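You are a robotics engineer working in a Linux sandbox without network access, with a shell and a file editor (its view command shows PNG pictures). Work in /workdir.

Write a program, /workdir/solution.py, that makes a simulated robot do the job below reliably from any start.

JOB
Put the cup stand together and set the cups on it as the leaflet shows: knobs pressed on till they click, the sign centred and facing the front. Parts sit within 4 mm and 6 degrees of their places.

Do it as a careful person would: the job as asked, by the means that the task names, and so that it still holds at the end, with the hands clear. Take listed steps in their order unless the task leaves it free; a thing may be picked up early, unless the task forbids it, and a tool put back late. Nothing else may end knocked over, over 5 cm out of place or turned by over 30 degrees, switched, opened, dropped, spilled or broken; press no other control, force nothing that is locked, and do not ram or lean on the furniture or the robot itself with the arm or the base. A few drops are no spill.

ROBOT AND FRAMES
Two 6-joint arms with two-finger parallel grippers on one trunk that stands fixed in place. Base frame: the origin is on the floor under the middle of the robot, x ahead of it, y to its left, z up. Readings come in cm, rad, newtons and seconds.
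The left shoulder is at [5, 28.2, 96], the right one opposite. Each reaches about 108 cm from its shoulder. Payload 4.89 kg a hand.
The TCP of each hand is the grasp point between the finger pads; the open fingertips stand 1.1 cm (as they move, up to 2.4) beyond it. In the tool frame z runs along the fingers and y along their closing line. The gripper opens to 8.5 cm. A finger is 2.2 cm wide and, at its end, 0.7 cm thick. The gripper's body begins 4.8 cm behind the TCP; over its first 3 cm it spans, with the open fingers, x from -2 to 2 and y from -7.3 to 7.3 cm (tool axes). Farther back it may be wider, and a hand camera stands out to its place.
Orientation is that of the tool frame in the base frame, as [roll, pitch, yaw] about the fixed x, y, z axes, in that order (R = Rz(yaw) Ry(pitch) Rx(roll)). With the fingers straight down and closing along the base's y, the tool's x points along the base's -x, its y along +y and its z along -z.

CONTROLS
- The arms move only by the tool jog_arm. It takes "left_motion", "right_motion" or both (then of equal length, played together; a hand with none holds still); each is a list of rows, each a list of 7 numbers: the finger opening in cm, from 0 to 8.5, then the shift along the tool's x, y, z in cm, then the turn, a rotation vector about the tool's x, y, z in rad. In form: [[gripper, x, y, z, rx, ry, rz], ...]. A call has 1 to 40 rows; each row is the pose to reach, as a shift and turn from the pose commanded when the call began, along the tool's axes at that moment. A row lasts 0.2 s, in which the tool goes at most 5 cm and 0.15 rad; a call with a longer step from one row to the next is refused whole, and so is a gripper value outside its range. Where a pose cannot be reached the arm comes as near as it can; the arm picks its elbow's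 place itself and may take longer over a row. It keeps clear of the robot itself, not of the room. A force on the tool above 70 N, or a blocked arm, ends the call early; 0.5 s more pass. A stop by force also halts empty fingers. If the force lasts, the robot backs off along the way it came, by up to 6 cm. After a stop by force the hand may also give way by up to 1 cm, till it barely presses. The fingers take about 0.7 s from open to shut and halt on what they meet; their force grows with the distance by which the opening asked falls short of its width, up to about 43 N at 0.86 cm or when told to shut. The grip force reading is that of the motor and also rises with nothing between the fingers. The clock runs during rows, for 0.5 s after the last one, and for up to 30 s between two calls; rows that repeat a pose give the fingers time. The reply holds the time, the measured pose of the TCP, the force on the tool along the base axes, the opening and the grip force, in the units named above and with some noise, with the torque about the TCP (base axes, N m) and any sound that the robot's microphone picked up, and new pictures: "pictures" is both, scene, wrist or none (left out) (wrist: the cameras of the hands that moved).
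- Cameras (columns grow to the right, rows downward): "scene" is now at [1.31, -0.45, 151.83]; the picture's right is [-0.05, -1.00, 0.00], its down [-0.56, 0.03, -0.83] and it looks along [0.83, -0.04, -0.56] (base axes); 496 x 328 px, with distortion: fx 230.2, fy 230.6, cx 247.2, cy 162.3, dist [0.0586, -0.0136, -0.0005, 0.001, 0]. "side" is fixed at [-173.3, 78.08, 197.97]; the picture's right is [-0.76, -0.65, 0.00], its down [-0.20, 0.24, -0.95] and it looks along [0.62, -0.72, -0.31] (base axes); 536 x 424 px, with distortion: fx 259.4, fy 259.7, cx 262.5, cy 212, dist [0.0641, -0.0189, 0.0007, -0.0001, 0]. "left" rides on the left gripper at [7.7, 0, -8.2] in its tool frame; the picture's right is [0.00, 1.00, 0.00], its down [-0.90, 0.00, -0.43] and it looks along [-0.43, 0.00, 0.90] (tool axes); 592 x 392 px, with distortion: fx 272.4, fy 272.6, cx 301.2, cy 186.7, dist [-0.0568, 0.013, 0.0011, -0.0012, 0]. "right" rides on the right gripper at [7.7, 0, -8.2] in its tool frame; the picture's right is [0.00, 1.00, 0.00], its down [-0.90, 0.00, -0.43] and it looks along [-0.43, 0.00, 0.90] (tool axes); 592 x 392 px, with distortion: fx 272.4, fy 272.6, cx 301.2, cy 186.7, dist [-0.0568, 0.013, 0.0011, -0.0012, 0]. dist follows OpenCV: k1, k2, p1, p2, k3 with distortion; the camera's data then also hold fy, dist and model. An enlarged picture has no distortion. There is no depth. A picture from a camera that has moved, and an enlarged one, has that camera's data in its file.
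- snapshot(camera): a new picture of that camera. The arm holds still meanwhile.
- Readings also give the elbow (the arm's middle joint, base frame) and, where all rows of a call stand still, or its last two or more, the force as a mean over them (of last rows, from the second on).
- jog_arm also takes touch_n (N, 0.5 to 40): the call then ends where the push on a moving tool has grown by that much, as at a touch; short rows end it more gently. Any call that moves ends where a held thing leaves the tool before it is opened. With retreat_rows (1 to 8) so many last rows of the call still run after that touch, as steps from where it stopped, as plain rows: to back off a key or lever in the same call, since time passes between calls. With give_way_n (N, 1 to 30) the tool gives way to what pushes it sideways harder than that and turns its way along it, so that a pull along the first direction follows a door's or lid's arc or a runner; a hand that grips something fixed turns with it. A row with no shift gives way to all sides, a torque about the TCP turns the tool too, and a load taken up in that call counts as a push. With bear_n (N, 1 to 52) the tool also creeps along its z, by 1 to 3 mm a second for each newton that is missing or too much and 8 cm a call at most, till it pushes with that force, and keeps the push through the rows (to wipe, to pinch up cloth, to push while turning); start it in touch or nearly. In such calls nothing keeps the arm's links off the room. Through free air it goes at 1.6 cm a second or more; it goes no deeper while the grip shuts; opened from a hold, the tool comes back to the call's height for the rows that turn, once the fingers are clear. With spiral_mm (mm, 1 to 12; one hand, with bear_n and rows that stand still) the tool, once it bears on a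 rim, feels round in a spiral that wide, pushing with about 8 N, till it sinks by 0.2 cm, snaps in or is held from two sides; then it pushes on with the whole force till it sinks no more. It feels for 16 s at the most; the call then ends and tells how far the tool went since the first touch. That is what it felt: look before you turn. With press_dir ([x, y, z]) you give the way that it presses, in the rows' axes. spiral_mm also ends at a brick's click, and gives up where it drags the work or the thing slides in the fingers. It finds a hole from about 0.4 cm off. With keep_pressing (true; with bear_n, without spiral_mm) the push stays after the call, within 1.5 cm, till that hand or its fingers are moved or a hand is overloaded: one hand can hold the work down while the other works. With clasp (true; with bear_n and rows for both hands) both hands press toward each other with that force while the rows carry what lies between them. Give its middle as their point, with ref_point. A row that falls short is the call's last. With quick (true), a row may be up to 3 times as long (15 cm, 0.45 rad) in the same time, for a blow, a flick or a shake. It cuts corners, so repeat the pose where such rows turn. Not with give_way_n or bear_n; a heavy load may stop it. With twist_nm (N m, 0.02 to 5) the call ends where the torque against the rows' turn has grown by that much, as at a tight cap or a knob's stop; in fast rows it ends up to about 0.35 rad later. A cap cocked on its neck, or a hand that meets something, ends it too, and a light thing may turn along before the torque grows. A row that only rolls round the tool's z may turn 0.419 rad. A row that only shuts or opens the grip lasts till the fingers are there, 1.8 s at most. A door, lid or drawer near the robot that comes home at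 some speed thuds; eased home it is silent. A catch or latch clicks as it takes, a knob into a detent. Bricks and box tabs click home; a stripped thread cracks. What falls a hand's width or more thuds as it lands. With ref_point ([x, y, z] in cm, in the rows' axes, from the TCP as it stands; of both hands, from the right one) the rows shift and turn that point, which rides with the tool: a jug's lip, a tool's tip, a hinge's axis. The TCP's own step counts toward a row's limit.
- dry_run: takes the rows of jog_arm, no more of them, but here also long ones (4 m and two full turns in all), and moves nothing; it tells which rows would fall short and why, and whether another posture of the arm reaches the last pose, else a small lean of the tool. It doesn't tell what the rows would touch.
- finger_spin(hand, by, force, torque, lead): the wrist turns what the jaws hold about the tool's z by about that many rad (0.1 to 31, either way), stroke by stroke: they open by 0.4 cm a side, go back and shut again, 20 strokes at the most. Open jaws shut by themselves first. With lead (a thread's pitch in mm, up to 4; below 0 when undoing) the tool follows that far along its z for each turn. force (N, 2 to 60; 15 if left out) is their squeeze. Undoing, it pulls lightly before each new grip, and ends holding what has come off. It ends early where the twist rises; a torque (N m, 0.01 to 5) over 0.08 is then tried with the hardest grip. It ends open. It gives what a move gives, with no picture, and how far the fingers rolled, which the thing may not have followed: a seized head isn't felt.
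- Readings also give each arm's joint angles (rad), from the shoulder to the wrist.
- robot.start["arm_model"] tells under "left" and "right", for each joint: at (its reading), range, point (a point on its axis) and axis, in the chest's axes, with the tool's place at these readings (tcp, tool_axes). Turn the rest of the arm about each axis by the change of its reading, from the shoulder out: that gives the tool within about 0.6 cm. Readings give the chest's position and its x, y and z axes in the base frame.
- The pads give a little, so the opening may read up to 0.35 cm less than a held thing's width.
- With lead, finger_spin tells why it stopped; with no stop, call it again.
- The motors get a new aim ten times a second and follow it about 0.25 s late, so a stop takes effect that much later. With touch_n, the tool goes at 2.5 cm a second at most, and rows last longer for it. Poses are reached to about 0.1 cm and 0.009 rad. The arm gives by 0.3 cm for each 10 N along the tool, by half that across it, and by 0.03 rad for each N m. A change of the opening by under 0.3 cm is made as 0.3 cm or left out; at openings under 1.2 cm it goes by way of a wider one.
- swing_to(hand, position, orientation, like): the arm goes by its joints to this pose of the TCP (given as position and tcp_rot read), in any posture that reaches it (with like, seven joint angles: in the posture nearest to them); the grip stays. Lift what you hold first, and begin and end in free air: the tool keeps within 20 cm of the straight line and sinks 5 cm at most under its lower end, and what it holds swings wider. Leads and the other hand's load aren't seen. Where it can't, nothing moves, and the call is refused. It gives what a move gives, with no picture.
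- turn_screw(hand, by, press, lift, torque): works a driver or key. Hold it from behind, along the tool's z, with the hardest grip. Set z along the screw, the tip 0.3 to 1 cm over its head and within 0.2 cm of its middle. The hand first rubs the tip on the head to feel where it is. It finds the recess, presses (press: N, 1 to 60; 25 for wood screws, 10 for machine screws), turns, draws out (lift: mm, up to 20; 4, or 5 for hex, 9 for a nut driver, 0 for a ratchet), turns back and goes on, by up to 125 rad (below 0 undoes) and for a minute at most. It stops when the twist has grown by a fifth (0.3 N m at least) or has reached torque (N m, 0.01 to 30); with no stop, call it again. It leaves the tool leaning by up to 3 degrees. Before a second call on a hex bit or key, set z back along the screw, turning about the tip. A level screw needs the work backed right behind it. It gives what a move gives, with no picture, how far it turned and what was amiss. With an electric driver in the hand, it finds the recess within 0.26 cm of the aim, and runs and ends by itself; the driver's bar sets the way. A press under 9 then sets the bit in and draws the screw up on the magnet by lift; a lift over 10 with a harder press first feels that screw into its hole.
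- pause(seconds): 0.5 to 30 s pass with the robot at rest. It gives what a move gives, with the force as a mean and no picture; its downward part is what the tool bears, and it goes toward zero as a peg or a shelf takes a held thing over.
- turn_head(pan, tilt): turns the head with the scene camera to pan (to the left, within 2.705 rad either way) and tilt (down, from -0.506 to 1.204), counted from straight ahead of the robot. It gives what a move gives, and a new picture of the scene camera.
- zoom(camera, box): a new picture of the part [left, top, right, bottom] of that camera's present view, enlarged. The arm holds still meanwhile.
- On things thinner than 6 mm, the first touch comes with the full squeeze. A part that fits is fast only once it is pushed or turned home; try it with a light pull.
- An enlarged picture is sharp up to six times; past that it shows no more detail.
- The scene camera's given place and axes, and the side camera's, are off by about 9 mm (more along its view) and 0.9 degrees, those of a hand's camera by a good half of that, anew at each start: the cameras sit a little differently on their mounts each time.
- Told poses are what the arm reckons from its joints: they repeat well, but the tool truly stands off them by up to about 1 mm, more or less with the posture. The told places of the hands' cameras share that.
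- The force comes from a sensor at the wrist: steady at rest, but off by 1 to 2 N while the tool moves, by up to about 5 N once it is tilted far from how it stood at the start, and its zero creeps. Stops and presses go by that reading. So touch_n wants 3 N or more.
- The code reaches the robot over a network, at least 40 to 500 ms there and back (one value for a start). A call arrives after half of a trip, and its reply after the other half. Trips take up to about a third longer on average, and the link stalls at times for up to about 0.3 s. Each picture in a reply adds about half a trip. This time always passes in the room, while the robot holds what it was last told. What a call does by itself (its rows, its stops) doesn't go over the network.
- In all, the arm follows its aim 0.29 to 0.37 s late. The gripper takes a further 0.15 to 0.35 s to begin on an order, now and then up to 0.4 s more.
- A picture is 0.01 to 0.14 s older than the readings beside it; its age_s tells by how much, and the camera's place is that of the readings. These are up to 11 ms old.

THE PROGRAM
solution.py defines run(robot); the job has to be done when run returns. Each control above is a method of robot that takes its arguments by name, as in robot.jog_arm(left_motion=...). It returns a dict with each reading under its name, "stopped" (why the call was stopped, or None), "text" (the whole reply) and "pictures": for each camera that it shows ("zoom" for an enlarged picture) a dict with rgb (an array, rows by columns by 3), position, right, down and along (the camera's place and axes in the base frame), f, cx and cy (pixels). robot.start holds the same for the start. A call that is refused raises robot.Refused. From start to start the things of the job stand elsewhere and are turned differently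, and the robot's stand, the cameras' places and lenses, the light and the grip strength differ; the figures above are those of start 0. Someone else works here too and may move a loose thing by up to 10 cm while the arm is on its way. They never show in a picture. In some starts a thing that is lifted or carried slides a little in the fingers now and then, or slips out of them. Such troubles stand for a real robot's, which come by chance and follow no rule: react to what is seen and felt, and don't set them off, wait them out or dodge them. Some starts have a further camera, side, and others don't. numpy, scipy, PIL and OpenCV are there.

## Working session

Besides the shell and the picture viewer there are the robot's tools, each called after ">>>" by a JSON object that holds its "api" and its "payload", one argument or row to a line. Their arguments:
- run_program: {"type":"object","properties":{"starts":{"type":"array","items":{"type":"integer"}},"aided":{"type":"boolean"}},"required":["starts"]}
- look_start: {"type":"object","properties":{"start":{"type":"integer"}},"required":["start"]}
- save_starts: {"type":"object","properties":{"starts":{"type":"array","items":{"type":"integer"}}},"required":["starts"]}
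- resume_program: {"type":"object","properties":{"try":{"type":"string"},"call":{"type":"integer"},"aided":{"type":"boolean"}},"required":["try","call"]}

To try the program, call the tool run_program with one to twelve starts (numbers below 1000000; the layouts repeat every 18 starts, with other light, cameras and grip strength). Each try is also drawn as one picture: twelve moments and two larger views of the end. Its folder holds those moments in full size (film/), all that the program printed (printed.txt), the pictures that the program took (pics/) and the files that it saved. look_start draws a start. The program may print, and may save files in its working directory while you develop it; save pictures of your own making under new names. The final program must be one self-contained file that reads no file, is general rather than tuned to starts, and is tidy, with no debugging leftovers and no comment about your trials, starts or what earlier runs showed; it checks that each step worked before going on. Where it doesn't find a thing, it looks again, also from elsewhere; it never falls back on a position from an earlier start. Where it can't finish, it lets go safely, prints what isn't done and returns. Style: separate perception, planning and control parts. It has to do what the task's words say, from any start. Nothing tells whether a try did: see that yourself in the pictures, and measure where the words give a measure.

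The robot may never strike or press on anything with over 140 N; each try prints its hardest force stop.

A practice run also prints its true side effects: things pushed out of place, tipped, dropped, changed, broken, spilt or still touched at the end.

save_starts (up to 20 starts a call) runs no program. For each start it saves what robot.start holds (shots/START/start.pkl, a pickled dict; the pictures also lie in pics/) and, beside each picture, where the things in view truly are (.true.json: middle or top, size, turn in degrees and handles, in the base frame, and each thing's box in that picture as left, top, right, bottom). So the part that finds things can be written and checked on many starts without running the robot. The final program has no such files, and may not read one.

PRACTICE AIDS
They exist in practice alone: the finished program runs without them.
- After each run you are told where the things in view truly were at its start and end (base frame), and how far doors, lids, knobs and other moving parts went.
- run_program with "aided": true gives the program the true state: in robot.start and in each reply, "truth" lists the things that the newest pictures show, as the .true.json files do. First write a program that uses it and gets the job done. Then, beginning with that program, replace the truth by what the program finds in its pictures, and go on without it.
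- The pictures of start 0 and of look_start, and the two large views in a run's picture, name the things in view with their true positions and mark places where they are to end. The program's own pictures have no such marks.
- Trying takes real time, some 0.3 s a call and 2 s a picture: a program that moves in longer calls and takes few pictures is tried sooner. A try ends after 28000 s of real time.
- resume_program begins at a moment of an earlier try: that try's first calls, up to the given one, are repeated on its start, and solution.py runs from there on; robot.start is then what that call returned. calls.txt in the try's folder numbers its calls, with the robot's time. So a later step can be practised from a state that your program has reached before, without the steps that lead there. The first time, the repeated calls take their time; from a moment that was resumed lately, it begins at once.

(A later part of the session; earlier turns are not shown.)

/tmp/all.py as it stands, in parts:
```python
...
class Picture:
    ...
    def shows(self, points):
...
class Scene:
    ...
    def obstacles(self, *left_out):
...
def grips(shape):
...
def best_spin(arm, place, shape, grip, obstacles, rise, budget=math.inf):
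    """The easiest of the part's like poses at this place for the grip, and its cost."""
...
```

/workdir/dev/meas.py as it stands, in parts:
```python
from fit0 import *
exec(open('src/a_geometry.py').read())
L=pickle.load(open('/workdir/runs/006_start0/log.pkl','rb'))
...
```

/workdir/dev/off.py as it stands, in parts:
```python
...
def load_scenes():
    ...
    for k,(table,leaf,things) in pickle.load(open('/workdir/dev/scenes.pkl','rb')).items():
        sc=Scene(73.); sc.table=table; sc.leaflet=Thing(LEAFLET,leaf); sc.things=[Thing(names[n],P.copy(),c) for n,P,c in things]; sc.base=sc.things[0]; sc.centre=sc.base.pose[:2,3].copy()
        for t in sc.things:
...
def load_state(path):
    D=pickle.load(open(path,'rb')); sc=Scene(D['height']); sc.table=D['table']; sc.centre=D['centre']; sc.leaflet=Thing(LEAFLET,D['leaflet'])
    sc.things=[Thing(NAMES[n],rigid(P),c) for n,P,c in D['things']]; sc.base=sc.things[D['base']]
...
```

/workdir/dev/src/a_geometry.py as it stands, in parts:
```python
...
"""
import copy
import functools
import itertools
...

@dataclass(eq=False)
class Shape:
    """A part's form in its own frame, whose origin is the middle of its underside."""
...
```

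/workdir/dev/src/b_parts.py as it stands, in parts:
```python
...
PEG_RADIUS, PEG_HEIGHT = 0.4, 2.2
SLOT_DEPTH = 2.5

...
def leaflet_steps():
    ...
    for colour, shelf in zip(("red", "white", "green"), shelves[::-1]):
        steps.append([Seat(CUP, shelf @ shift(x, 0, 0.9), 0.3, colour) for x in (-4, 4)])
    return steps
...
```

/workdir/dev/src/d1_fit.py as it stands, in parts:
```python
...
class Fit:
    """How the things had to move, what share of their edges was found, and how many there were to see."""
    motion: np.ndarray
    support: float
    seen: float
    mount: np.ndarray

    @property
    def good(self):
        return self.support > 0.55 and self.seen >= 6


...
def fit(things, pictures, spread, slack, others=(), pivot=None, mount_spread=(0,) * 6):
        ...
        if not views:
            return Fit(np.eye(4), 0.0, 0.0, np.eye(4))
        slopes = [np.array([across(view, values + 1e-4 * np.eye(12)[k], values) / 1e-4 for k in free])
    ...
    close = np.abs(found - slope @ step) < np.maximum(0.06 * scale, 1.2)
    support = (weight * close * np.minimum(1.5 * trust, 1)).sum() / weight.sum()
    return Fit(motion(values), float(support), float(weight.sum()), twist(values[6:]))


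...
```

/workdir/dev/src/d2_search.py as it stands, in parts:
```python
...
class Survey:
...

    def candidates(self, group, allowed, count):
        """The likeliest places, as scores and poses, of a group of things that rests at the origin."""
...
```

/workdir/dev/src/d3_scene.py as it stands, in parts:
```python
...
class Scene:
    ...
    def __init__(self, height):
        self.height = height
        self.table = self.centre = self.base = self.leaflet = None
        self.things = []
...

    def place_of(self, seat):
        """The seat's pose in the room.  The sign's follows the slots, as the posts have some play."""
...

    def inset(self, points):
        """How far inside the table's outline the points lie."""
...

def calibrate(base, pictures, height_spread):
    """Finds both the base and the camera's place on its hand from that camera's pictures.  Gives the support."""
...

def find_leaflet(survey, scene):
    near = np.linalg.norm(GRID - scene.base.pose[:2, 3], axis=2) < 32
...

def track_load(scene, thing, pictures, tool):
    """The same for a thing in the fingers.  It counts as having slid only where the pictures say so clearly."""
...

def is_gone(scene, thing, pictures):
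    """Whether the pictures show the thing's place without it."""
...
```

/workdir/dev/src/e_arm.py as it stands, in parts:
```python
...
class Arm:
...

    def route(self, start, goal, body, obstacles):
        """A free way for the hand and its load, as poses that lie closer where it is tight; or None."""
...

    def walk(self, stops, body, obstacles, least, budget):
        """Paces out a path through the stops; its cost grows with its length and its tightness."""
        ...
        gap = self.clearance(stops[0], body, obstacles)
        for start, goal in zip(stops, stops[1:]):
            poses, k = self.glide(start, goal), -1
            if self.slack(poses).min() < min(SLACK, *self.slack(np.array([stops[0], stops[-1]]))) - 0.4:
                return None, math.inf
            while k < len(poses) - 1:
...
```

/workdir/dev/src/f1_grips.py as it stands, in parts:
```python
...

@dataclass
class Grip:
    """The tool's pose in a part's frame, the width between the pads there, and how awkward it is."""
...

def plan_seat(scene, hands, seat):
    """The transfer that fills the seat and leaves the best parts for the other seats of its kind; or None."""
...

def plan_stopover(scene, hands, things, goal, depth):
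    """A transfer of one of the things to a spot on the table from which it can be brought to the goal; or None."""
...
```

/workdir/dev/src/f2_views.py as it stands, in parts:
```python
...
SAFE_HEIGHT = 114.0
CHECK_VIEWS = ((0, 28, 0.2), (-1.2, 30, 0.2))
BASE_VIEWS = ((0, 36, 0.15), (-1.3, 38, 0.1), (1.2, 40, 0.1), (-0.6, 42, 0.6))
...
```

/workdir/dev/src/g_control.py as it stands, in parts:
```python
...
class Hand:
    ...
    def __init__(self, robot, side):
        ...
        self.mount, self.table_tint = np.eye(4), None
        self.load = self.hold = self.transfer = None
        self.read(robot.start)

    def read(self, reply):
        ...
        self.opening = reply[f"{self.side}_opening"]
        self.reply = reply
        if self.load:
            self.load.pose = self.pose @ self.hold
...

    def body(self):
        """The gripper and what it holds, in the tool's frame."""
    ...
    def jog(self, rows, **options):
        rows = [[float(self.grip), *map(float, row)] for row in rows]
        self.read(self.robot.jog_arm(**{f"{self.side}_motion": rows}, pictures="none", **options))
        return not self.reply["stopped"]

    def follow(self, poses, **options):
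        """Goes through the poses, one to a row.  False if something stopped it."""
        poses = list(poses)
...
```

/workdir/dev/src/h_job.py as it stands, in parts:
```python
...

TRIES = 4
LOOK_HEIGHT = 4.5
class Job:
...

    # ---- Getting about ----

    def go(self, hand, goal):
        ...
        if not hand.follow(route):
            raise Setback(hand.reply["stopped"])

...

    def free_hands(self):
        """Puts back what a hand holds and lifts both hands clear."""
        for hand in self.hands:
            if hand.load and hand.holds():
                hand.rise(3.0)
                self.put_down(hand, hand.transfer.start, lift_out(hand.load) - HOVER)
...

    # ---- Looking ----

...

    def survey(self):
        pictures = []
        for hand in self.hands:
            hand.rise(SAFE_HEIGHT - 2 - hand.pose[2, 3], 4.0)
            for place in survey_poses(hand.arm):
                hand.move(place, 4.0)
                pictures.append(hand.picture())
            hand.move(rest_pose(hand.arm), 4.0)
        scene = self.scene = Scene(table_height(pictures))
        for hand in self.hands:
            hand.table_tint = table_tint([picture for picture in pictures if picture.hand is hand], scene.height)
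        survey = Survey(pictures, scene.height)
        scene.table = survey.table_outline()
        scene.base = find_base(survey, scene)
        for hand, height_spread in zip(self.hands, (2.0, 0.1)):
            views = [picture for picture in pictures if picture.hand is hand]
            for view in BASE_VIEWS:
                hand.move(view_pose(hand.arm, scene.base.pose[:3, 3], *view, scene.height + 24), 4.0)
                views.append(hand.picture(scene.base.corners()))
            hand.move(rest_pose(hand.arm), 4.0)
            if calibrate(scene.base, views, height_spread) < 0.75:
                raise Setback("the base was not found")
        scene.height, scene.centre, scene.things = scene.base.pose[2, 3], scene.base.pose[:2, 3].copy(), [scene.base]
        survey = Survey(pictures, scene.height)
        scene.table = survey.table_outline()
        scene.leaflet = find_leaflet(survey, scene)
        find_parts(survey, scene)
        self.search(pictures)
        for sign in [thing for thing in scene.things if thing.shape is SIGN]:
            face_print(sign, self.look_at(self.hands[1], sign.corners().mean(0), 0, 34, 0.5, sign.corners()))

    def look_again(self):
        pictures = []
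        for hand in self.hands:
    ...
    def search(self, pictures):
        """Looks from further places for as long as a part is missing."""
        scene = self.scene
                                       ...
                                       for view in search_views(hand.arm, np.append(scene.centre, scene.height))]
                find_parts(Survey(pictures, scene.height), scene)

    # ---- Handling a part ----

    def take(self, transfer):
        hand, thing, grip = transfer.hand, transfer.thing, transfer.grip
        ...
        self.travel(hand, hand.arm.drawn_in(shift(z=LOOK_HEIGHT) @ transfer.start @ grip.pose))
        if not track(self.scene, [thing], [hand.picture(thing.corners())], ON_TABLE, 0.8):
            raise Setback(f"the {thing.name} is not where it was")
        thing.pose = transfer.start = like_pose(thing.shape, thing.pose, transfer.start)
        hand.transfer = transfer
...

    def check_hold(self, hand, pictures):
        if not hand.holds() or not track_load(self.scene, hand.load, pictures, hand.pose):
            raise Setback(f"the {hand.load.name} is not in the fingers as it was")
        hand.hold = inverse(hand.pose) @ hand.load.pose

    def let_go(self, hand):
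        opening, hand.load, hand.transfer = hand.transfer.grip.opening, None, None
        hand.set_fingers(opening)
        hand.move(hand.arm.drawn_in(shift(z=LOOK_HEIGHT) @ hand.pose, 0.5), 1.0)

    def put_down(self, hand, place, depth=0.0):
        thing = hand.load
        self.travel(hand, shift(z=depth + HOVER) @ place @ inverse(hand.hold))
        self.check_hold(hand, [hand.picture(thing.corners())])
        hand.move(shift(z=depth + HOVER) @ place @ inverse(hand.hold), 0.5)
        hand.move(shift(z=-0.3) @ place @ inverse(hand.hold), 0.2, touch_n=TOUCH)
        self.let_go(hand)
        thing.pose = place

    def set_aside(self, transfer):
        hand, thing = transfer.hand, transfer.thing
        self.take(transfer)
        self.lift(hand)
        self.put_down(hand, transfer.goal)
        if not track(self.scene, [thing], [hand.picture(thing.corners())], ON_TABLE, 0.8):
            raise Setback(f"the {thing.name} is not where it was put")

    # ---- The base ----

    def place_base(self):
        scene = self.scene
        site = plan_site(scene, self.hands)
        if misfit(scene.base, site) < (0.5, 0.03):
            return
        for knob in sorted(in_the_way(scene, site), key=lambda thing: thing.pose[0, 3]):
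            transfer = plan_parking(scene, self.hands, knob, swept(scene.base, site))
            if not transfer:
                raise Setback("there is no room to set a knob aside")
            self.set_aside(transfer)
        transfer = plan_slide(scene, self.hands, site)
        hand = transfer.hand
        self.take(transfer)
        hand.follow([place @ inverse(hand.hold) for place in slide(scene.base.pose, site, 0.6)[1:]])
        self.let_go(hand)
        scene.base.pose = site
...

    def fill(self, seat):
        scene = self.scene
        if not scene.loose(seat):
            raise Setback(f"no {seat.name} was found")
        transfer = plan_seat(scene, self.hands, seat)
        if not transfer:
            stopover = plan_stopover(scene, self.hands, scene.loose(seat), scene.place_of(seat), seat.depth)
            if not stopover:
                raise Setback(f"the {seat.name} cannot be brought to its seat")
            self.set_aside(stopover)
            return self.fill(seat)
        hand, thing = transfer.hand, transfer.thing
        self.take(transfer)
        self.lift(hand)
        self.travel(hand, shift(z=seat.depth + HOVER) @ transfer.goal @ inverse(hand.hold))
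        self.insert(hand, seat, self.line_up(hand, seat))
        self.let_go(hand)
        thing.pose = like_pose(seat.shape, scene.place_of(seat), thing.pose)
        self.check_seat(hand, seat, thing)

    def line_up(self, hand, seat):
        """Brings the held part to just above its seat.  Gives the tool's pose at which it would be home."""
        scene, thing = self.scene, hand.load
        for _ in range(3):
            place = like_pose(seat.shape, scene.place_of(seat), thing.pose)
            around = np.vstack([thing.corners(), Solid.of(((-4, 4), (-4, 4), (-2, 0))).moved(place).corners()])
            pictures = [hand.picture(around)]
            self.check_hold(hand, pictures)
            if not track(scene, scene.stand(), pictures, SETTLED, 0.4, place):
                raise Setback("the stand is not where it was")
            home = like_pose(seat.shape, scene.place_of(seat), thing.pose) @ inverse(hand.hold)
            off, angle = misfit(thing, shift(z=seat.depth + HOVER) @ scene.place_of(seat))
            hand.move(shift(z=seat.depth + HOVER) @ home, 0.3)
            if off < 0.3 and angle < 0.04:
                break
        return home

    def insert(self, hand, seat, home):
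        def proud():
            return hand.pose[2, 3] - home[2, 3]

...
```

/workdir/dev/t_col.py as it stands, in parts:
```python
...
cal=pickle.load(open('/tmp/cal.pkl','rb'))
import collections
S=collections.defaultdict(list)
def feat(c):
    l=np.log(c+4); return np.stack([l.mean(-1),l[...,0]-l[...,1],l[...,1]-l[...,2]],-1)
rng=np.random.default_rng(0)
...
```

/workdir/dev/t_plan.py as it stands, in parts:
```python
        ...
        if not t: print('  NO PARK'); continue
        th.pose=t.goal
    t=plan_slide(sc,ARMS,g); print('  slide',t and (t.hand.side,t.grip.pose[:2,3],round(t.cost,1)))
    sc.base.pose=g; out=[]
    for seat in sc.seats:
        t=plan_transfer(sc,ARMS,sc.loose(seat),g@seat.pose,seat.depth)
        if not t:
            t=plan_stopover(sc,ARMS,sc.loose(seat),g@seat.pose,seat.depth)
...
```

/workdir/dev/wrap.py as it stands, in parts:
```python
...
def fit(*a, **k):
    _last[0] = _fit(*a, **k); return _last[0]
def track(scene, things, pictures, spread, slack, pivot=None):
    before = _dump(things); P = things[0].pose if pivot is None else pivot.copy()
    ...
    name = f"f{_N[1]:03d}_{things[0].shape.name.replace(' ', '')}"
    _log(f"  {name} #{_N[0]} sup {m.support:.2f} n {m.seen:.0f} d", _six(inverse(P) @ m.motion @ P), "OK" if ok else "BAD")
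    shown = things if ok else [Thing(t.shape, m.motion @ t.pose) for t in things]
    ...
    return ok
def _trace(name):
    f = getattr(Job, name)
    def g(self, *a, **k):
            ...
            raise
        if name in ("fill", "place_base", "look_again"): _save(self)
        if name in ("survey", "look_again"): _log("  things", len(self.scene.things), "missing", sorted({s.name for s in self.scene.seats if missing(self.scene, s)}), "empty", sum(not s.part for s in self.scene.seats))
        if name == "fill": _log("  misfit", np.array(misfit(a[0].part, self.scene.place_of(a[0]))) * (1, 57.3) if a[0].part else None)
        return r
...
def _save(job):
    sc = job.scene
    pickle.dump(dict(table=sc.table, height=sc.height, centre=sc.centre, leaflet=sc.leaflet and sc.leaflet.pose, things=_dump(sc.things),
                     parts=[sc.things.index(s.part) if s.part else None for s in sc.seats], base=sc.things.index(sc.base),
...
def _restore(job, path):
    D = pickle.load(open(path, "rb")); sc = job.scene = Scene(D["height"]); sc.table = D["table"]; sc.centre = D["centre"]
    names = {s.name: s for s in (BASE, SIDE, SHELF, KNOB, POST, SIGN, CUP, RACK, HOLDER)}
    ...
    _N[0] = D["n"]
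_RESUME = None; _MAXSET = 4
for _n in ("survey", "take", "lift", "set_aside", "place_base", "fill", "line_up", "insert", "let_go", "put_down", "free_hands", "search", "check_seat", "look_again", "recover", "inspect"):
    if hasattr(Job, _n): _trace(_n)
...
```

```bash
cd /workdir/dev; cat > /tmp/e.py <<'E'
exec(open('/workdir/dev/sub.py').read())
sub('src/b_parts.py',('SLOT_DEPTH = 2.5','SLOT_DEPTH = 2.25'),('shift(x, 0, 0.9), 0.3, colour','shift(x, 0, 0.8), 0.4, colour'))
sub('src/d1_fit.py',
('''    """How the things had to move, what share of their edges was found, and how many there were to see."""
    motion: np.ndarray
    support: float
    seen: float
    mount: np.ndarray

    @property
    def good(self):
        return self.support > 0.55 and self.seen >= 6
''','''    """How the things and the camera had to move, and how many edge samples there were to see.

    The support is the share of them that was found; the weakest is that share among those across the worst direction.
    """
    motion: np.ndarray
    mount: np.ndarray
    seen: float = 0.0
    support: float = 0.0
    weakest: float = 0.0

    @property
    def good(self):
        return self.support > 0.55 and self.weakest > 0.3 and self.seen >= 6
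'''),
('return Fit(np.eye(4), 0.0, 0.0, np.eye(4))','return Fit(np.eye(4), np.eye(4))'),
('''    support = (weight * close * np.minimum(1.5 * trust, 1)).sum() / weight.sum()
    return Fit(motion(values), float(support), float(weight.sum()), twist(values[6:]))
''','''    backed = weight * close * np.minimum(1.5 * trust, 1)
    support = backed.sum() / weight.sum()
    gain = slope[:, free < 3] / scale[:, None]
    doubt = 1.5 * np.eye(gain.shape[1])
    shares = np.linalg.solve(gain.T @ (gain * weight[:, None]) + doubt, gain.T @ (gain * backed[:, None]) + support * doubt)
    return Fit(motion(values), twist(values[6:]), weight.sum(), support, np.linalg.eigvals(shares).real.min())
'''))
between('src/d3_scene.py','def calibrate(','def find_leaflet','''def calibrate(base, albums):
    """Finds both the base and each camera's place on its hand, from a list of pictures by each.  False if it cannot."""
    def adjust(pictures, height_spread):
        hand = pictures[0].hand
        for slack in (1.6, 0.5):
            match = fit([base], pictures, (2, 2, height_spread, 0, 0, 0.2), slack, mount_spread=(0.6,) * 3 + (0.012,) * 3)
            hand.mount, base.pose = hand.mount @ match.mount, match.motion @ base.pose
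        return match.support

    first, second = albums
    guess, tries = base.pose, []
    for lift, half_turns in itertools.product((0, 1, -1), (0, 1)):
        first[0].hand.mount, base.pose = np.eye(4), guess @ upright(0, 0, lift, half_turns * math.pi)
        tries.append((adjust(first, 2.0), first[0].hand.mount, base.pose))
        if half_turns and max(entry[0] for entry in tries) > 0.92:
            break
    _, first[0].hand.mount, base.pose = max(tries, key=lambda entry: entry[0])
    height = base.pose[2, 3]
    adjust(second, 2.0)
    base.pose = shift(z=(height - base.pose[2, 3]) / 2) @ base.pose
    return min([adjust(album, 0) for album in albums]) > 0.8


''')
between('src/d3_scene.py','def track_load(','def is_gone','''def track_load(scene, thing, pictures, pads):
    """The same for a thing in the fingers, whose pads touch it at that pose.  It may have slid down and swung."""
    others = scene.others(thing)
    tries = [(thing.pose, HELD, 0.08)]
    for down, swing in itertools.product((0, 0.5), (0, -0.09, 0.09, -0.2, 0.2)):
        start = pads @ twist((0, 0, down, 0, swing, 0)) @ inverse(pads) @ thing.pose
        tries.append((start, SLIPPED, -0.05 * down - 0.2 * abs(swing)))
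    best, best_merit = None, 0.0
    for start, spread, bonus in tries:
        match = fit([Thing(thing.shape, start)], pictures, spread, 0.6, others, pads)
        if match.good and match.support + bonus > best_merit:
            best, best_merit = match.motion @ start, match.support + bonus
    if best is not None:
        thing.pose = best
    return best is not None


''')
sub('src/d3_scene.py',
('self.table = self.centre = self.base = self.leaflet = None','self.table = self.bare = self.centre = self.base = self.leaflet = None'),
('''    def inset(self''','''    def blockers(self, seat):
        """The loose parts that lie where the seat's part is to go."""
        room = seat.shape.solid.moved(self.place_of(seat))
        return [thing for thing in self.others(*self.stand()) if thing.solid().gap(room) < 0.3]

    def inset(self'''))
sub('src/d2_search.py',
('''    def candidates(self''','''    def bare_table(self):
        """The cells on which nothing but the table shows."""
        top = (self.column(("table", "light wood"), 0, 0) > 0.5).astype(np.uint8)
        return cv2.morphologyEx(top, cv2.MORPH_CLOSE, np.ones((4, 4))) > 0

    def candidates(self'''))
between('src/e_arm.py','    def route(self','    def walk(self','''    def ascent(self, place, level):
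        """Stops on the way up to a level: straight up as far as the arm reaches, and from there drawn in."""
        column = np.array([shift(z=z) @ place for z in np.linspace(0, level - place[2, 3], 12)])
        reached = np.cumprod(self.slack(column) > SLACK).sum()
        return [*column[reached - 1:reached][:len(column) - reached], self.drawn_in(column[-1])]

    def route(self, start, goal, body, obstacles):
        """A free way for the hand and its load, as poses that lie closer where it is tight; or None."""
        least = min(CLOSE, *(self.clearance(end, body, obstacles) - 0.15 for end in (start, goal)))
        level = max(start[2, 3], goal[2, 3])
        for offset in ((0, 0), (0, 7), (0, -7), (-6, 0)):
            beside = shift(*offset) @ goal
            options = [[start, beside, goal]]
            for back, rise in itertools.product((0, 8, 18), (0, 3, 6, 10, 14, 19, 25)):
                up, down = self.ascent(start, level + rise), self.ascent(beside, level + rise)[::-1]
                detour = [shift(-back) @ up[-1], shift(-back) @ down[0]]
                options.append([start, *up, *detour, *down, beside, goal])
            best, best_cost = None, math.inf
            for stops in sorted(options, key=path_length):
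                if path_length(stops) >= best_cost:
                    break
                rows, cost = self.walk(stops, body, obstacles, least, best_cost)
                if cost < best_cost:
                    best, best_cost = rows, cost
            if best is not None:
                return best

''')
sub('src/e_arm.py',('''        for start, goal in zip(stops, stops[1:]):
            poses, k''','''        for start, goal in zip(stops, stops[1:]):
            if np.allclose(start, goal):
                continue
            poses, k'''))
between('src/f1_grips.py','def plan_seat(','def plan_stopover','''def plan_seat(scene, hands, seat, things):
    """The transfer that fills the seat and leaves the best parts for the other seats of its kind; or None."""
    if seat.shape.symmetry > 2 or len(things) == 1:
        return plan_transfer(scene, hands, things, scene.place_of(seat), seat.depth)
    seats = [seat] + [other for other in scene.seats if other.shape is seat.shape and other is not seat and not other.part]
    options = [[plan_transfer(scene, hands, [thing], scene.place_of(other), other.depth) for thing in things]
               for other in seats]
    orders = [order for order in itertools.permutations(range(len(things))) if options[0][order[0]]]
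    if orders:
        order = min(orders, key=lambda order: sum(row[k].cost if row[k] else 30 for row, k in zip(options, order)))
        return options[0][order[0]]


def free_spots(scene, thing, near, keep_out):
    """Upright poses for the thing on the table with room for the fingers, the handiest near a point first."""
    area = scene.open_area(thing) & scene.bare & ~covered(keep_out)
    crowd = ~scene.bare | covered(keep_out + Solid.union(other.solid() for other in scene.others(thing)))
    room = cv2.distanceTransform((~crowd | (scene.inset(GRID) < 1)).astype(np.uint8), cv2.DIST_L2, 3) * CELL
    radius = np.linalg.norm(thing.shape.corners[:, :2], axis=1).max()
    cost = (0.3 * np.linalg.norm(GRID - near, axis=2) + 5 * np.maximum(radius + 2.8 - room, 0)
            + np.maximum(GRID[..., 0] - 82, 0) + 2 * np.maximum(radius + 5 - scene.inset(GRID), 0))
    cost[~area | (room < radius + 1.5) | (scene.inset(GRID) < radius + 2.0)] = np.inf
    while np.isfinite(cost.min()):
        spot = GRID[np.unravel_index(cost.argmin(), cost.shape)]
        yield upright(*spot, scene.height, yaw_of(thing.pose))
        cost[np.linalg.norm(GRID - spot, axis=2) < 3] = np.inf


def plan_parking(scene, hands, thing, keep_out):
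    """A transfer that sets the thing down nearby, outside of the solid; or None."""
    transfers = []
    for spot in itertools.islice(free_spots(scene, thing, thing.pose[:2, 3], keep_out), 30):
        transfers += filter(None, [plan_transfer(scene, hands, [thing], spot, 0)])
        if len(transfers) == 4:
            break
    return min(transfers, key=lambda transfer: transfer.cost + 0.5 * transfers.index(transfer), default=None)


''')
sub('src/f1_grips.py',('@dataclass\nclass Transfer','@dataclass(eq=False)\nclass Transfer'))
sub('src/g_control.py',
('''        self.load = self.hold = self.transfer = None
''','''        self.load = self.hold = self.transfer = None
        self.sounds = ""
'''),
('''        self.reply = reply
''','''        self.stopped = reply.get("stopped")
        self.sounds += reply.get("heard") or ""
'''),
('return not self.reply["stopped"]','return not self.stopped'),
('''        self.read(self.robot.jog_arm(**{f"{self.side}_motion": rows}, pictures="none", **options))
''','''        try:
            self.read(self.robot.jog_arm(**{f"{self.side}_motion": rows}, pictures="none", **options))
        except self.robot.Refused as refusal:
            raise Setback(f"a move was refused: {refusal}") from refusal
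'''),
('''    def body(self):''','''    def pads(self):
        """The pose at which the pads touch what they hold."""
        return self.pose @ shift(z=fingertip(self.opening) - 0.6)

    def body(self):'''))
between('src/h_job.py','TRIES = 4','    # ---- Getting about','''TRIES = 5
LOOK_HEIGHT = 4.5


class Job:
    def __init__(self, robot):
        self.hands = [Hand(robot, side) for side in ("left", "right")]
        self.scene = Scene(0.0)

    def do(self):
        """Fills the first empty seat, again and again.  After a setback it frees the hands and looks anew."""
        setbacks, unsure = collections.Counter(), False
        while True:
            seat = next(iter(self.scene.empty_seats()), None)
            try:
                if not self.scene.things:
                    self.survey()
                elif unsure or not seat:
                    self.free_hands()
                    self.look_again()
                    if not self.scene.empty_seats():
                        return
                else:
                    self.fill(seat)
                unsure = False
            except Setback:
                setbacks[seat] += 1
                unsure = True
                if setbacks[seat] == TRIES:
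                    raise

    def finish(self):
        """Leaves both hands empty and clear, as far as that can be done."""
        for hand in self.hands:
            for step in (self.put_back, self.lay_down, self.rest):
                with contextlib.suppress(Setback):
                    step(hand)

''')
sub('src/a_geometry.py',('import copy\n','import collections\nimport contextlib\nimport copy\n'))
sub('src/d3_scene.py',('''    def place_of(self''','''    def empty_seats(self):
        return [seat for seat in self.seats if not seat.part]

    def place_of(self'''))
between('src/h_job.py','    def free_hands','    # ---- Looking','''    def free_hands(self):
        for hand in self.hands:
            self.put_back(hand)

''')
sub('src/h_job.py',('hand.reply["stopped"]','hand.stopped'))
between('src/h_job.py','    def survey(self)','    def look_again','''    def survey(self):
        """Finds the table and all that is on it, and calibrates the hands' cameras on the base."""
        pictures, albums = [], []
        for hand in self.hands:
            hand.mount = np.eye(4)
            hand.rise(SAFE_HEIGHT - 2 - hand.pose[2, 3], 4.0)
            for place in survey_poses(hand.arm):
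                hand.move(place, 4.0)
                pictures.append(hand.picture())
            hand.move(rest_pose(hand.arm), 4.0)
        scene = self.scene = Scene(table_height(pictures))
        for hand in self.hands:
            albums.append([picture for picture in pictures if picture.hand is hand])
            hand.table_tint = table_tint(albums[-1], scene.height)
        survey = Survey(pictures, scene.height)
        scene.table = survey.table_outline()
        scene.base = find_base(survey, scene)
        for hand, album in zip(self.hands, albums):
            for view in BASE_VIEWS:
                hand.move(view_pose(hand.arm, scene.base.pose[:3, 3], *view, scene.height + 24), 4.0)
                album.append(hand.picture(scene.base.corners()))
            hand.move(rest_pose(hand.arm), 4.0)
        if not calibrate(scene.base, albums):
            raise Setback("the base was not found")
        scene.height, scene.centre, scene.things = scene.base.pose[2, 3], scene.base.pose[:2, 3].copy(), [scene.base]
        survey = Survey(pictures, scene.height)
        scene.table = survey.table_outline()
        scene.leaflet = find_leaflet(survey, scene)
        find_parts(survey, scene)
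        scene.bare = survey.bare_table() | covered(Solid.union(thing.solid().grown(2.5) for thing in scene.things))
        self.search(pictures)

''')
between('src/h_job.py','    def check_hold','    def set_aside','''    def check_hold(self, hand, pictures):
        """Measures how the part lies in the fingers.  False if the pictures do not tell."""
        if not hand.holds():
            raise Setback(f"the {hand.load.name} has left the fingers")
        found = track_load(self.scene, hand.load, pictures, hand.pads())
        hand.hold = inverse(hand.pose) @ hand.load.pose
        return found

    def let_go(self, hand):
        opening, hand.load, hand.transfer = hand.transfer.grip.opening, None, None
        hand.set_fingers(opening)
        hand.move(hand.arm.drawn_in(shift(z=LOOK_HEIGHT) @ hand.pose, 0.5), 1.0)

    def put_down(self, hand, place, depth=0.0):
        thing, above = hand.load, shift(z=depth + HOVER) @ place
        self.travel(hand, above @ inverse(hand.hold))
        self.check_hold(hand, [hand.picture(thing.corners())])
        hand.move(above @ inverse(hand.hold), 0.5)
        hand.move(shift(z=-0.4) @ place @ inverse(hand.hold), 0.2, touch_n=TOUCH)
        if thing.pose[2, 3] > place[2, 3] + 0.6:
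            raise Setback(f"the {thing.name} cannot be set down")
        self.let_go(hand)
        thing.pose = place

    def put_back(self, hand):
        """Empties the hand: a part that it still holds goes back to where it came from."""
        if hand.load:
            hand.set_fingers(0)
            if hand.holds():
                hand.rise(3.0)
                return self.put_down(hand, hand.transfer.start, lift_out(hand.load) - HOVER)
            self.scene.forget(hand.load)
        if hand.transfer:
            self.let_go(hand)

    def lay_down(self, hand):
        """Lowers what the hand holds until it rests on something, and lets go."""
        if hand.load:
            drop = hand.load.corners()[:, 2].min() - self.scene.height + 0.5
            hand.move(shift(z=-drop) @ hand.pose, 0.3, touch_n=TOUCH)
            self.let_go(hand)

''')
between('src/h_job.py','        transfer = plan_slide(','        self.take(transfer)\n        hand.follow','''        transfer = plan_slide(scene, self.hands, site)
        if not transfer:
            raise Setback("the base cannot be slid")
        hand = transfer.hand
''')
between('src/h_job.py','    def fill(self',None,'''    def fill(self, seat):
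        """Fills the seat, or takes one step toward that."""
        scene = self.scene
        if scene.stand() == [scene.base]:
            self.place_base()
        blockers = scene.blockers(seat)
        things = [thing for thing in scene.loose(seat) if thing in blockers or not blockers]
        if blockers and things != blockers:
            transfer = plan_parking(scene, self.hands, blockers[0], Solid.of())
        elif not things:
            raise Setback(f"no {seat.name} was found")
        else:
            transfer = plan_seat(scene, self.hands, seat, things)
            if transfer:
                return self.bring(transfer, seat)
            transfer = plan_stopover(scene, self.hands, things, scene.place_of(seat), seat.depth)
        if not transfer:
            raise Setback(f"the {seat.name} cannot be brought to its seat")
        self.set_aside(transfer)

    def bring(self, transfer, seat):
        hand, thing = transfer.hand, transfer.thing
        self.take(transfer)
        self.lift(hand)
        hand.sounds = ""
        for height in (0, 6, 0):
            self.travel(hand, hand.arm.drawn_in(shift(z=seat.depth + HOVER + height) @ transfer.goal @ inverse(hand.hold)))
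            if height:
                self.check_hold(hand, [hand.picture(thing.corners())])
                self.go(hand, shift(z=seat.depth + HOVER) @ transfer.goal @ inverse(hand.hold))
            if self.line_up(hand, seat) and self.insert(hand, seat):
                break
        else:
            raise Setback(f"the {seat.name} does not go in")
        self.let_go(hand)
        thing.pose = like_pose(seat.shape, self.scene.place_of(seat), thing.pose)
        self.check_seat(hand, seat, thing)

    def home(self, hand, seat):
        """The tool's pose at which the held part would be in its seat."""
        return like_pose(seat.shape, self.scene.place_of(seat), hand.load.pose) @ inverse(hand.hold)

    def line_up(self, hand, seat):
        """Brings the held part to just above its seat.  False if it cannot be seen how it lies in the fingers."""
        scene, thing = self.scene, hand.load
        for _ in range(3):
            place = scene.place_of(seat)
            around = np.vstack([thing.corners(), Solid.of(((-4, 4), (-4, 4), (-2, 0))).moved(place).corners()])
            pictures = [hand.picture(around)]
            if not self.check_hold(hand, pictures):
                return False
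            if not track(scene, scene.stand(), pictures, SETTLED, 0.4, place):
                raise Setback("the stand is not where it was")
            off, angle = misfit(thing, shift(z=seat.depth + HOVER) @ scene.place_of(seat))
            hand.move(shift(z=seat.depth + HOVER) @ self.home(hand, seat), 0.3)
            if off < 0.3 and angle < 0.04:
                break
        return True

    def insert(self, hand, seat):
        """Lowers the part into its seat and presses it home.  False, with the part lifted again, if it does not go in."""
        def proud():
            return hand.pose[2, 3] - home[2, 3]

        home = self.home(hand, seat)
        hand.move(shift(z=seat.depth + 0.4) @ home, 0.4, touch_n=2 * TOUCH)
        hand.move(shift(z=-0.3) @ home, 0.15, touch_n=TOUCH)
        if not hand.holds():
            raise Setback(f"the {seat.name} has left the fingers")
        if proud() > max(seat.depth - 0.25, 0.4):
            hand.press(10, spiral_mm=3)
        if seat.shape is KNOB:
            for force in (20, 35, 52):
                if not hand.sounds and (force == 20 or proud() < seat.depth / 2):
                    hand.press(force, 1.4)
            done = bool(hand.sounds) and proud() < seat.depth / 2
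        else:
            if proud() > 0.15:
                hand.press(12, 1.0)
            done = proud() < max(seat.depth / 2, 0.3)
        if not done:
            hand.rise(seat.depth + HOVER - proud(), 0.4)
        return done

    def check_seat(self, hand, seat, thing):
        """Looks at the part, from one place after another, until it is seen to sit well."""
        scene, pictures = self.scene, []
        points = np.vstack([thing.corners(), Solid.of(((-7, 7), (-7, 7), (0, 0))).moved(thing.pose).corners()])
        for view in CHECK_VIEWS:
            pictures.append(self.look_at(hand, points.mean(0), *view, points))
            if seat.shape in (POST, SIGN) and len(pictures) < 2 or not track(scene, scene.stand(), pictures, ON_TABLE, 1.0):
                continue
            place = thing.pose = like_pose(seat.shape, scene.place_of(seat), thing.pose)
            if track(scene, [thing], pictures, IN_SEAT, 0.5) and all(np.less(misfit(thing, place), (0.3, 0.07))):
                thing.pose = thing.pose if seat.shape in (POST, SIGN) else place
                seat.part = thing
                return
        raise Setback(f"the {seat.name} is not seen to sit well")


def run(robot):
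    job = Job(robot)
    try:
        job.do()
    except Setback as setback:
        print(f"Stopped, because {setback}.")
    job.finish()
    for seat in job.scene.empty_seats():
        print(f"Not done: a {seat.name} is not in its place.")
''')
sub('src/h_job.py',('''        if not track(self.scene, [thing], [hand.picture(thing.corners())], ON_TABLE, 0.8):
            raise Setback(f"the {thing.name} is not where it was")
''','''        if not track(self.scene, [thing], [hand.picture(thing.corners())], ON_TABLE, 0.8):
            raise Setback(f"the {thing.name} is not where it was")
'''),
('''                find_parts(Survey(pictures, scene.height), scene)
''','''                find_parts(Survey(pictures, scene.height), scene)
        for sign in scene.others(*scene.stand()):
            if sign.shape is SIGN:
                face_print(sign, self.look_at(self.hands[1], sign.corners().mean(0), 0, 34, 0.5, sign.corners()))
'''),
('''        """Looks from further places for as long as a part is missing."""''','''        """Looks from further places for as long as a part is missing, and sees which way the sign faces."""'''))
sub('src/f2_views.py',('CHECK_VIEWS = ((0, 28, 0.2), (-1.2, 30, 0.2))','CHECK_VIEWS = ((0, 28, 0.2), (-1.2, 30, 0.2), (1.0, 30, 0.3))'))
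sub('wrap.py',('sup {m.support:.2f} n','sup {m.support:.2f}/{m.weakest:.2f} n'),
('''def _trace(name):''','''_tl = track_load
def track_load(scene, thing, pictures, pads):
    before = thing.pose.copy(); ok = _tl(scene, thing, pictures, pads); _N[1] += 1
    m = _fit([thing], pictures, (.01,) * 3 + (.001,) * 3, .1, scene.others(thing), pads)
    name = f"f{_N[1]:03d}_held{thing.shape.name}"
    _log(f"  {name} #{_N[0]} sup {m.support:.2f}/{m.weakest:.2f} n {m.seen:.0f} d", _six(inverse(pads) @ thing.pose @ inverse(before) @ pads), "OK" if ok else "BAD")
    Image.fromarray(_overlay(pictures[-1], [thing], scene.others(thing))).save(name + ".jpg", quality=80)
    return ok
def _trace(name):'''),
('"let_go", "put_down", "free_hands",','"put_down", "lay_down", "bring",'),
('if name in ("fill", "place_base", "look_again"): _save(self)','if name in ("fill", "survey", "look_again"): _save(self)'),
('dict(table=sc.table,','dict(table=sc.table, bare=sc.bare,'),
('sc.centre = D["centre"]','sc.centre = D["centre"]; sc.bare = D["bare"]'),
('_MAXSET = 4','_MAXSET = 6'),
('        if name == "fill": _log("  misfit"','        if name == "survey": _log("  base", _six(self.scene.base.pose), [_six(h.mount) for h in self.hands])\n        if name == "fill" and a[0].shape in (POST, SIGN): _log("  misfit"'),
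('return _last[0]\n','return _last[0]\n'))
sub('off.py',("sc.centre=D['centre'];","sc.centre=D['centre']; sc.bare=D.get('bare',np.ones(GRID.shape[:2],bool));"),("sc=Scene(73.);","sc=Scene(73.); sc.bare=GRID[...,1]<46;"))
sub('t_plan.py',("t=plan_transfer(sc,ARMS,sc.loose(seat),g@seat.pose,seat.depth)\n        if not t:","t=plan_seat(sc,ARMS,seat,sc.loose(seat))\n        if not t:"),("th.pose=t.goal\n","th.pose=t.goal; print('   park',t.goal[:2,3].round(),round(t.cost),end='')\n"))
E
python /tmp/e.py && ./mk.sh && (python t_plan.py 100 101 102 104 > /tmp/a.txt & python t_plan.py 105 106 107 108 > /tmp/b.txt; wait; cat /tmp/a.txt /tmp/b.txt)
```

```text
1989 solution.py
100 [ 90.47  -7.75 -98.16] -> [ 78.47  -7.75 -91.28] park 6 10.1 s
   park [ 73. -24.] 1   park [70. 18.] 1   park [68. 10.] 0   park [ 76. -46.] 0   park [68. 22.] 0   park [76. 18.] 1  slide ('left', array([-12.16,  -8.  ]), np.float64(0.9))
   sidR 3/0.3/14 sidR 1/0.15/25 sheL 2/0.15/25 sheL 1/0.0/26 sheL 5/0.3/27 knoL 4/0.15/12 knoR 3/0.0/19 knoL 3/0.0/12 knoR 3/0.0/25 knoL 3/0.0/18 knob NONE posR 3/0.3/33 posR 1/0.0/24 sigR 4/0.15/18 cupR 1/0.0/27 cupR 2/0.15/24 cupR 1/0.0/28 cupR 7/0.6/29 cupR 1/0.0/32 cupR 2/0.0/22 47.8 s
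101 [ 83.38  -1.65 -94.11] -> [ 73.38  -1.65 -87.24] park 5 12.4 s
   park [66. 32.] 0   park [70. 32.] 1   park [75. 33.] 0   park [ 63. -19.] 0   park [63. 15.] 0  slide ('left', array([-12.16,   0.  ]), np.float64(0.1))
   sidR 3/0.3/14 sidR 0/0.0/22 sheL 2/0.15/26 sheL 1/0.0/24 sheL 1/0.0/18 knoL 3/0.0/13 knoR 4/0.0/20 knoL 3/0.0/14 knoL 3/0.0/19 knoR 8/0.15/33 knoL 7/0.0/33 posR 3/0.3/32 posR 0/0.0/23 sigR 3/0.15/21 cupR 1/0.0/22 cupR 1/0.0/21 cupR 1/0.0/29 cupR 4/0.3/29 cupR 1/0.0/29 cupR 2/0.0/21 34.4 s
102 [ 85.96 -12.69 -84.07] -> [ 80.96 -12.69 -90.94] park 2 12.7 s
   park [ 65. -12.] 0   park [ 65. -26.] 0  slide ('right', array([-12.16,  -4.  ]), np.float64(0.6))
   sidR 3/0.3/13 sidR 0/0.0/20 sheL 1/0.0/23 sheR 2/0.15/33 sheR 2/0.15/28 knoR 4/0.15/13 knoR 3/0.0/17 knoL 3/0.0/15 knoR 3/0.0/19 knoR 5/0.0/20 knoR 3/0.0/10 posR 3/0.3/28 posR 1/0.15/24 sigR 5/0.3/19 cupR 1/0.0/21 cupR 2/0.15/23 cupR 1/0.0/25 cupR 2/0.15/34 cupR 1/0.0/33 cupR 2/0.0/21 29.2 s
104 [ 94.56   2.04 -86.04] -> [ 78.56   3.54 -92.91] park 6 9.6 s
   park [ 74. -14.] 1   park [70. 37.] 0   park [ 82. -34.] 0   park [ 70. -14.] 1   park [68. 28.] 0   park [78. 38.] 0  slide ('left', array([-12.16,  -8.  ]), np.float64(0.9))
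   sidR 3/0.45/18 sidR 2/0.3/23 sheL 1/0.0/23 sheL 1/0.0/23 shelf NONE knoL 3/0.0/12 knoR 3/0.0/19 knoL 3/0.0/13 knoL 3/0.0/18 knoR 6/0.3/21 knoR 4/0.0/21 posL 4/0.45/26 posR 1/0.15/21 sigL 6/0.3/20 cupR 2/0.3/25 cupR 2/0.3/35 cupR 1/0.15/40 cupR 1/0.15/44 cupR 1/0.0/25 cupR 2/0.0/24 38.4 s
105 [ 85.59  -8.71 -90.93] -> [ 77.59  -7.21 -90.93] park 4 12.2 s
   park [ 72. -26.] 1   park [ 72. -34.] 1   park [69. 28.] 1   park [ 62. -22.] 0  slide ('left', array([-12.16,  -4.  ]), np.float64(0.5))
   sidR 3/0.3/14 sidR 1/0.15/22 sheL 1/0.0/23 sheL 1/0.0/24 sheL 7/0.15/28 knoL 3/0.0/13 knoR 3/0.0/13 knoR 4/0.15/22 knoR 5/0.15/28 knoR 10/0.45/10 knoR 3/0.0/12 posR 3/0.3/28 posR 0/0.0/23 sigR 4/0.15/19 cupR 1/0.0/22 cupR 2/0.0/21 cupR 1/0.0/25 cupR 4/0.3/29 cupR 1/0.0/33 cupR 2/0.0/20 34.0 s
106 [ 93.14  -7.92 -78.8 ] -> [ 78.14  -7.92 -92.55] park 6 8.9 s
   park [ 68. -25.] 0   park [70. 10.] 0   park [70. 17.] 0   park [70. 22.] 1   park [70. 35.] 0   park [ 75. -48.] 0  slide ('left', array([-12.16,  -8.  ]), np.float64(1.0))
   sidR 3/0.3/14 sidR 1/0.15/25 sheL 2/0.15/25 sheL 1/0.0/26 sheL 3/0.3/25 knoL 4/0.15/14 knoR 3/0.0/18 knoR 3/0.0/16 knoR 4/0.0/25 knoL 3/0.0/12 knoR 4/0.15/21 posR 3/0.3/28 posR 0/0.0/23 sigR 4/0.15/18 cupR 1/0.0/24 cupR 2/0.15/23 cupR 2/0.0/42 cupR 9/0.75/36 cupR 1/0.0/31 cupR 2/0.0/22 31.8 s
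107 [ 85.43  -2.41 -84.22] -> [ 81.43  -2.41 -91.1 ] park 1 11.3 s
   park [ 66. -18.] 0  slide ('left', array([-12.16,   0.  ]), np.float64(0.1))
   sidR 3/0.3/13 sidR 0/0.0/20 sheL 1/0.0/22 sheL 2/0.0/28 sheL 3/0.15/22 knoL 4/0.15/14 knoR 3/0.0/13 knoL 3/0.0/11 knoR 3/0.0/15 knoL 4/0.0/9 knoR 4/0.0/20 posL 4/0.45/29 posR 2/0.15/25 sigR 8/0.45/20 cupR 2/0.3/26 cupR 2/0.3/21 cupR 1/0.0/26 cupR 4/0.45/31 cupR 1/0.0/25 cupR 2/0.0/23 27.1 s
108 [ 84.86  -2.93 -95.51] -> [ 78.86  -2.93 -81.76] park 3 11.5 s
   park [ 65. -12.] 0   park [65. 24.] 1   park [63. -4.] 0  slide ('right', array([12.16,  0.  ]), np.float64(0.1))
   sidR 3/0.3/13 sidR 1/0.15/19 sheL 1/0.0/21 sheL 1/0.0/25 sheL 1/0.15/20 knoL 3/0.0/11 knoR 3/0.0/14 knoL 3/0.0/14 knoR 4/0.0/16 knoL 7/0.15/15 knoR 3/0.0/10 posR 4/0.45/29 posR 1/0.15/24 sigL 5/0.3/22 cupR 1/0.15/22 cupR 2/0.0/23 cupR 1/0.0/27 cupR 6/0.6/27 cupR 1/0.0/33 cupR 1/0.0/20 27.4 s
```

```bash
cd /workdir/dev; ls src; cat > /tmp/t.py <<'E'
exec(open('/workdir/dev/off.py').read())
def plan_view(sc,k=8):
    im=np.full((int(60*k),int(120*k),3),255,np.uint8); P=lambda p:np.round(np.c_[(60-p[:,1])*k,(112-p[:,0])*k]).astype(np.int32)
    cv2.polylines(im,[P(sc.table)],True,(0,0,0))
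    for t in sc.things+[sc.leaflet]:
        for c in t.solid().corners().reshape(-1,8,3): cv2.polylines(im,[cv2.convexHull(P(c))],True,(255,0,0) if t.shape is KNOB else (0,0,200))
    return im
SC=load_scenes(); ims=[]
for k in ('100','104'):
    sc=SC[k]; g=plan_site(sc,ARMS)
    for th in in_the_way(sc,g):
        t=plan_parking(sc,ARMS,th,swept(sc.base,g)); th.pose=t.goal
    sc.base.pose=g
    for seat in sc.seats:
        t=plan_seat(sc,ARMS,seat,sc.loose(seat))
        if not t:
            print(k,seat.name,seat.pose[:3,3],[x.pose[:2,3] for x in sc.loose(seat)])
            th=sc.loose(seat)[0]; obs=sc.obstacles(th)
            for h in ARMS:
                print(h.side,'take',sum(best_spin(h.arm,th.pose,th.shape,gr,obs,3)[1]<99 for gr in grips(th.shape)),'set',sum(best_spin(h.arm,sc.place_of(seat),th.shape,gr,obs,3)[1]<99 for gr in grips(th.shape)))
            break
        t.thing.pose=t.goal; seat.part=t.thing
    ims.append(plan_view(sc))
sheet(ims,2,'/tmp/v.png')
E
python /tmp/t.py
```

```text
a_geometry.py
b_parts.py
c_picture.py
d1_fit.py
d2_search.py
d3_scene.py
e_arm.py
f1_grips.py
f2_views.py
g_control.py
h_job.py
100 knob [10.  -7.5  5.4] [array([ 73.2, -24.4])]
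left take 0 set 11
right take 0 set 11
104 shelf [ 0.   4.5 11.2] [array([83.13, 21.82])]
left take 0 set 146
right take 0 set 134
```

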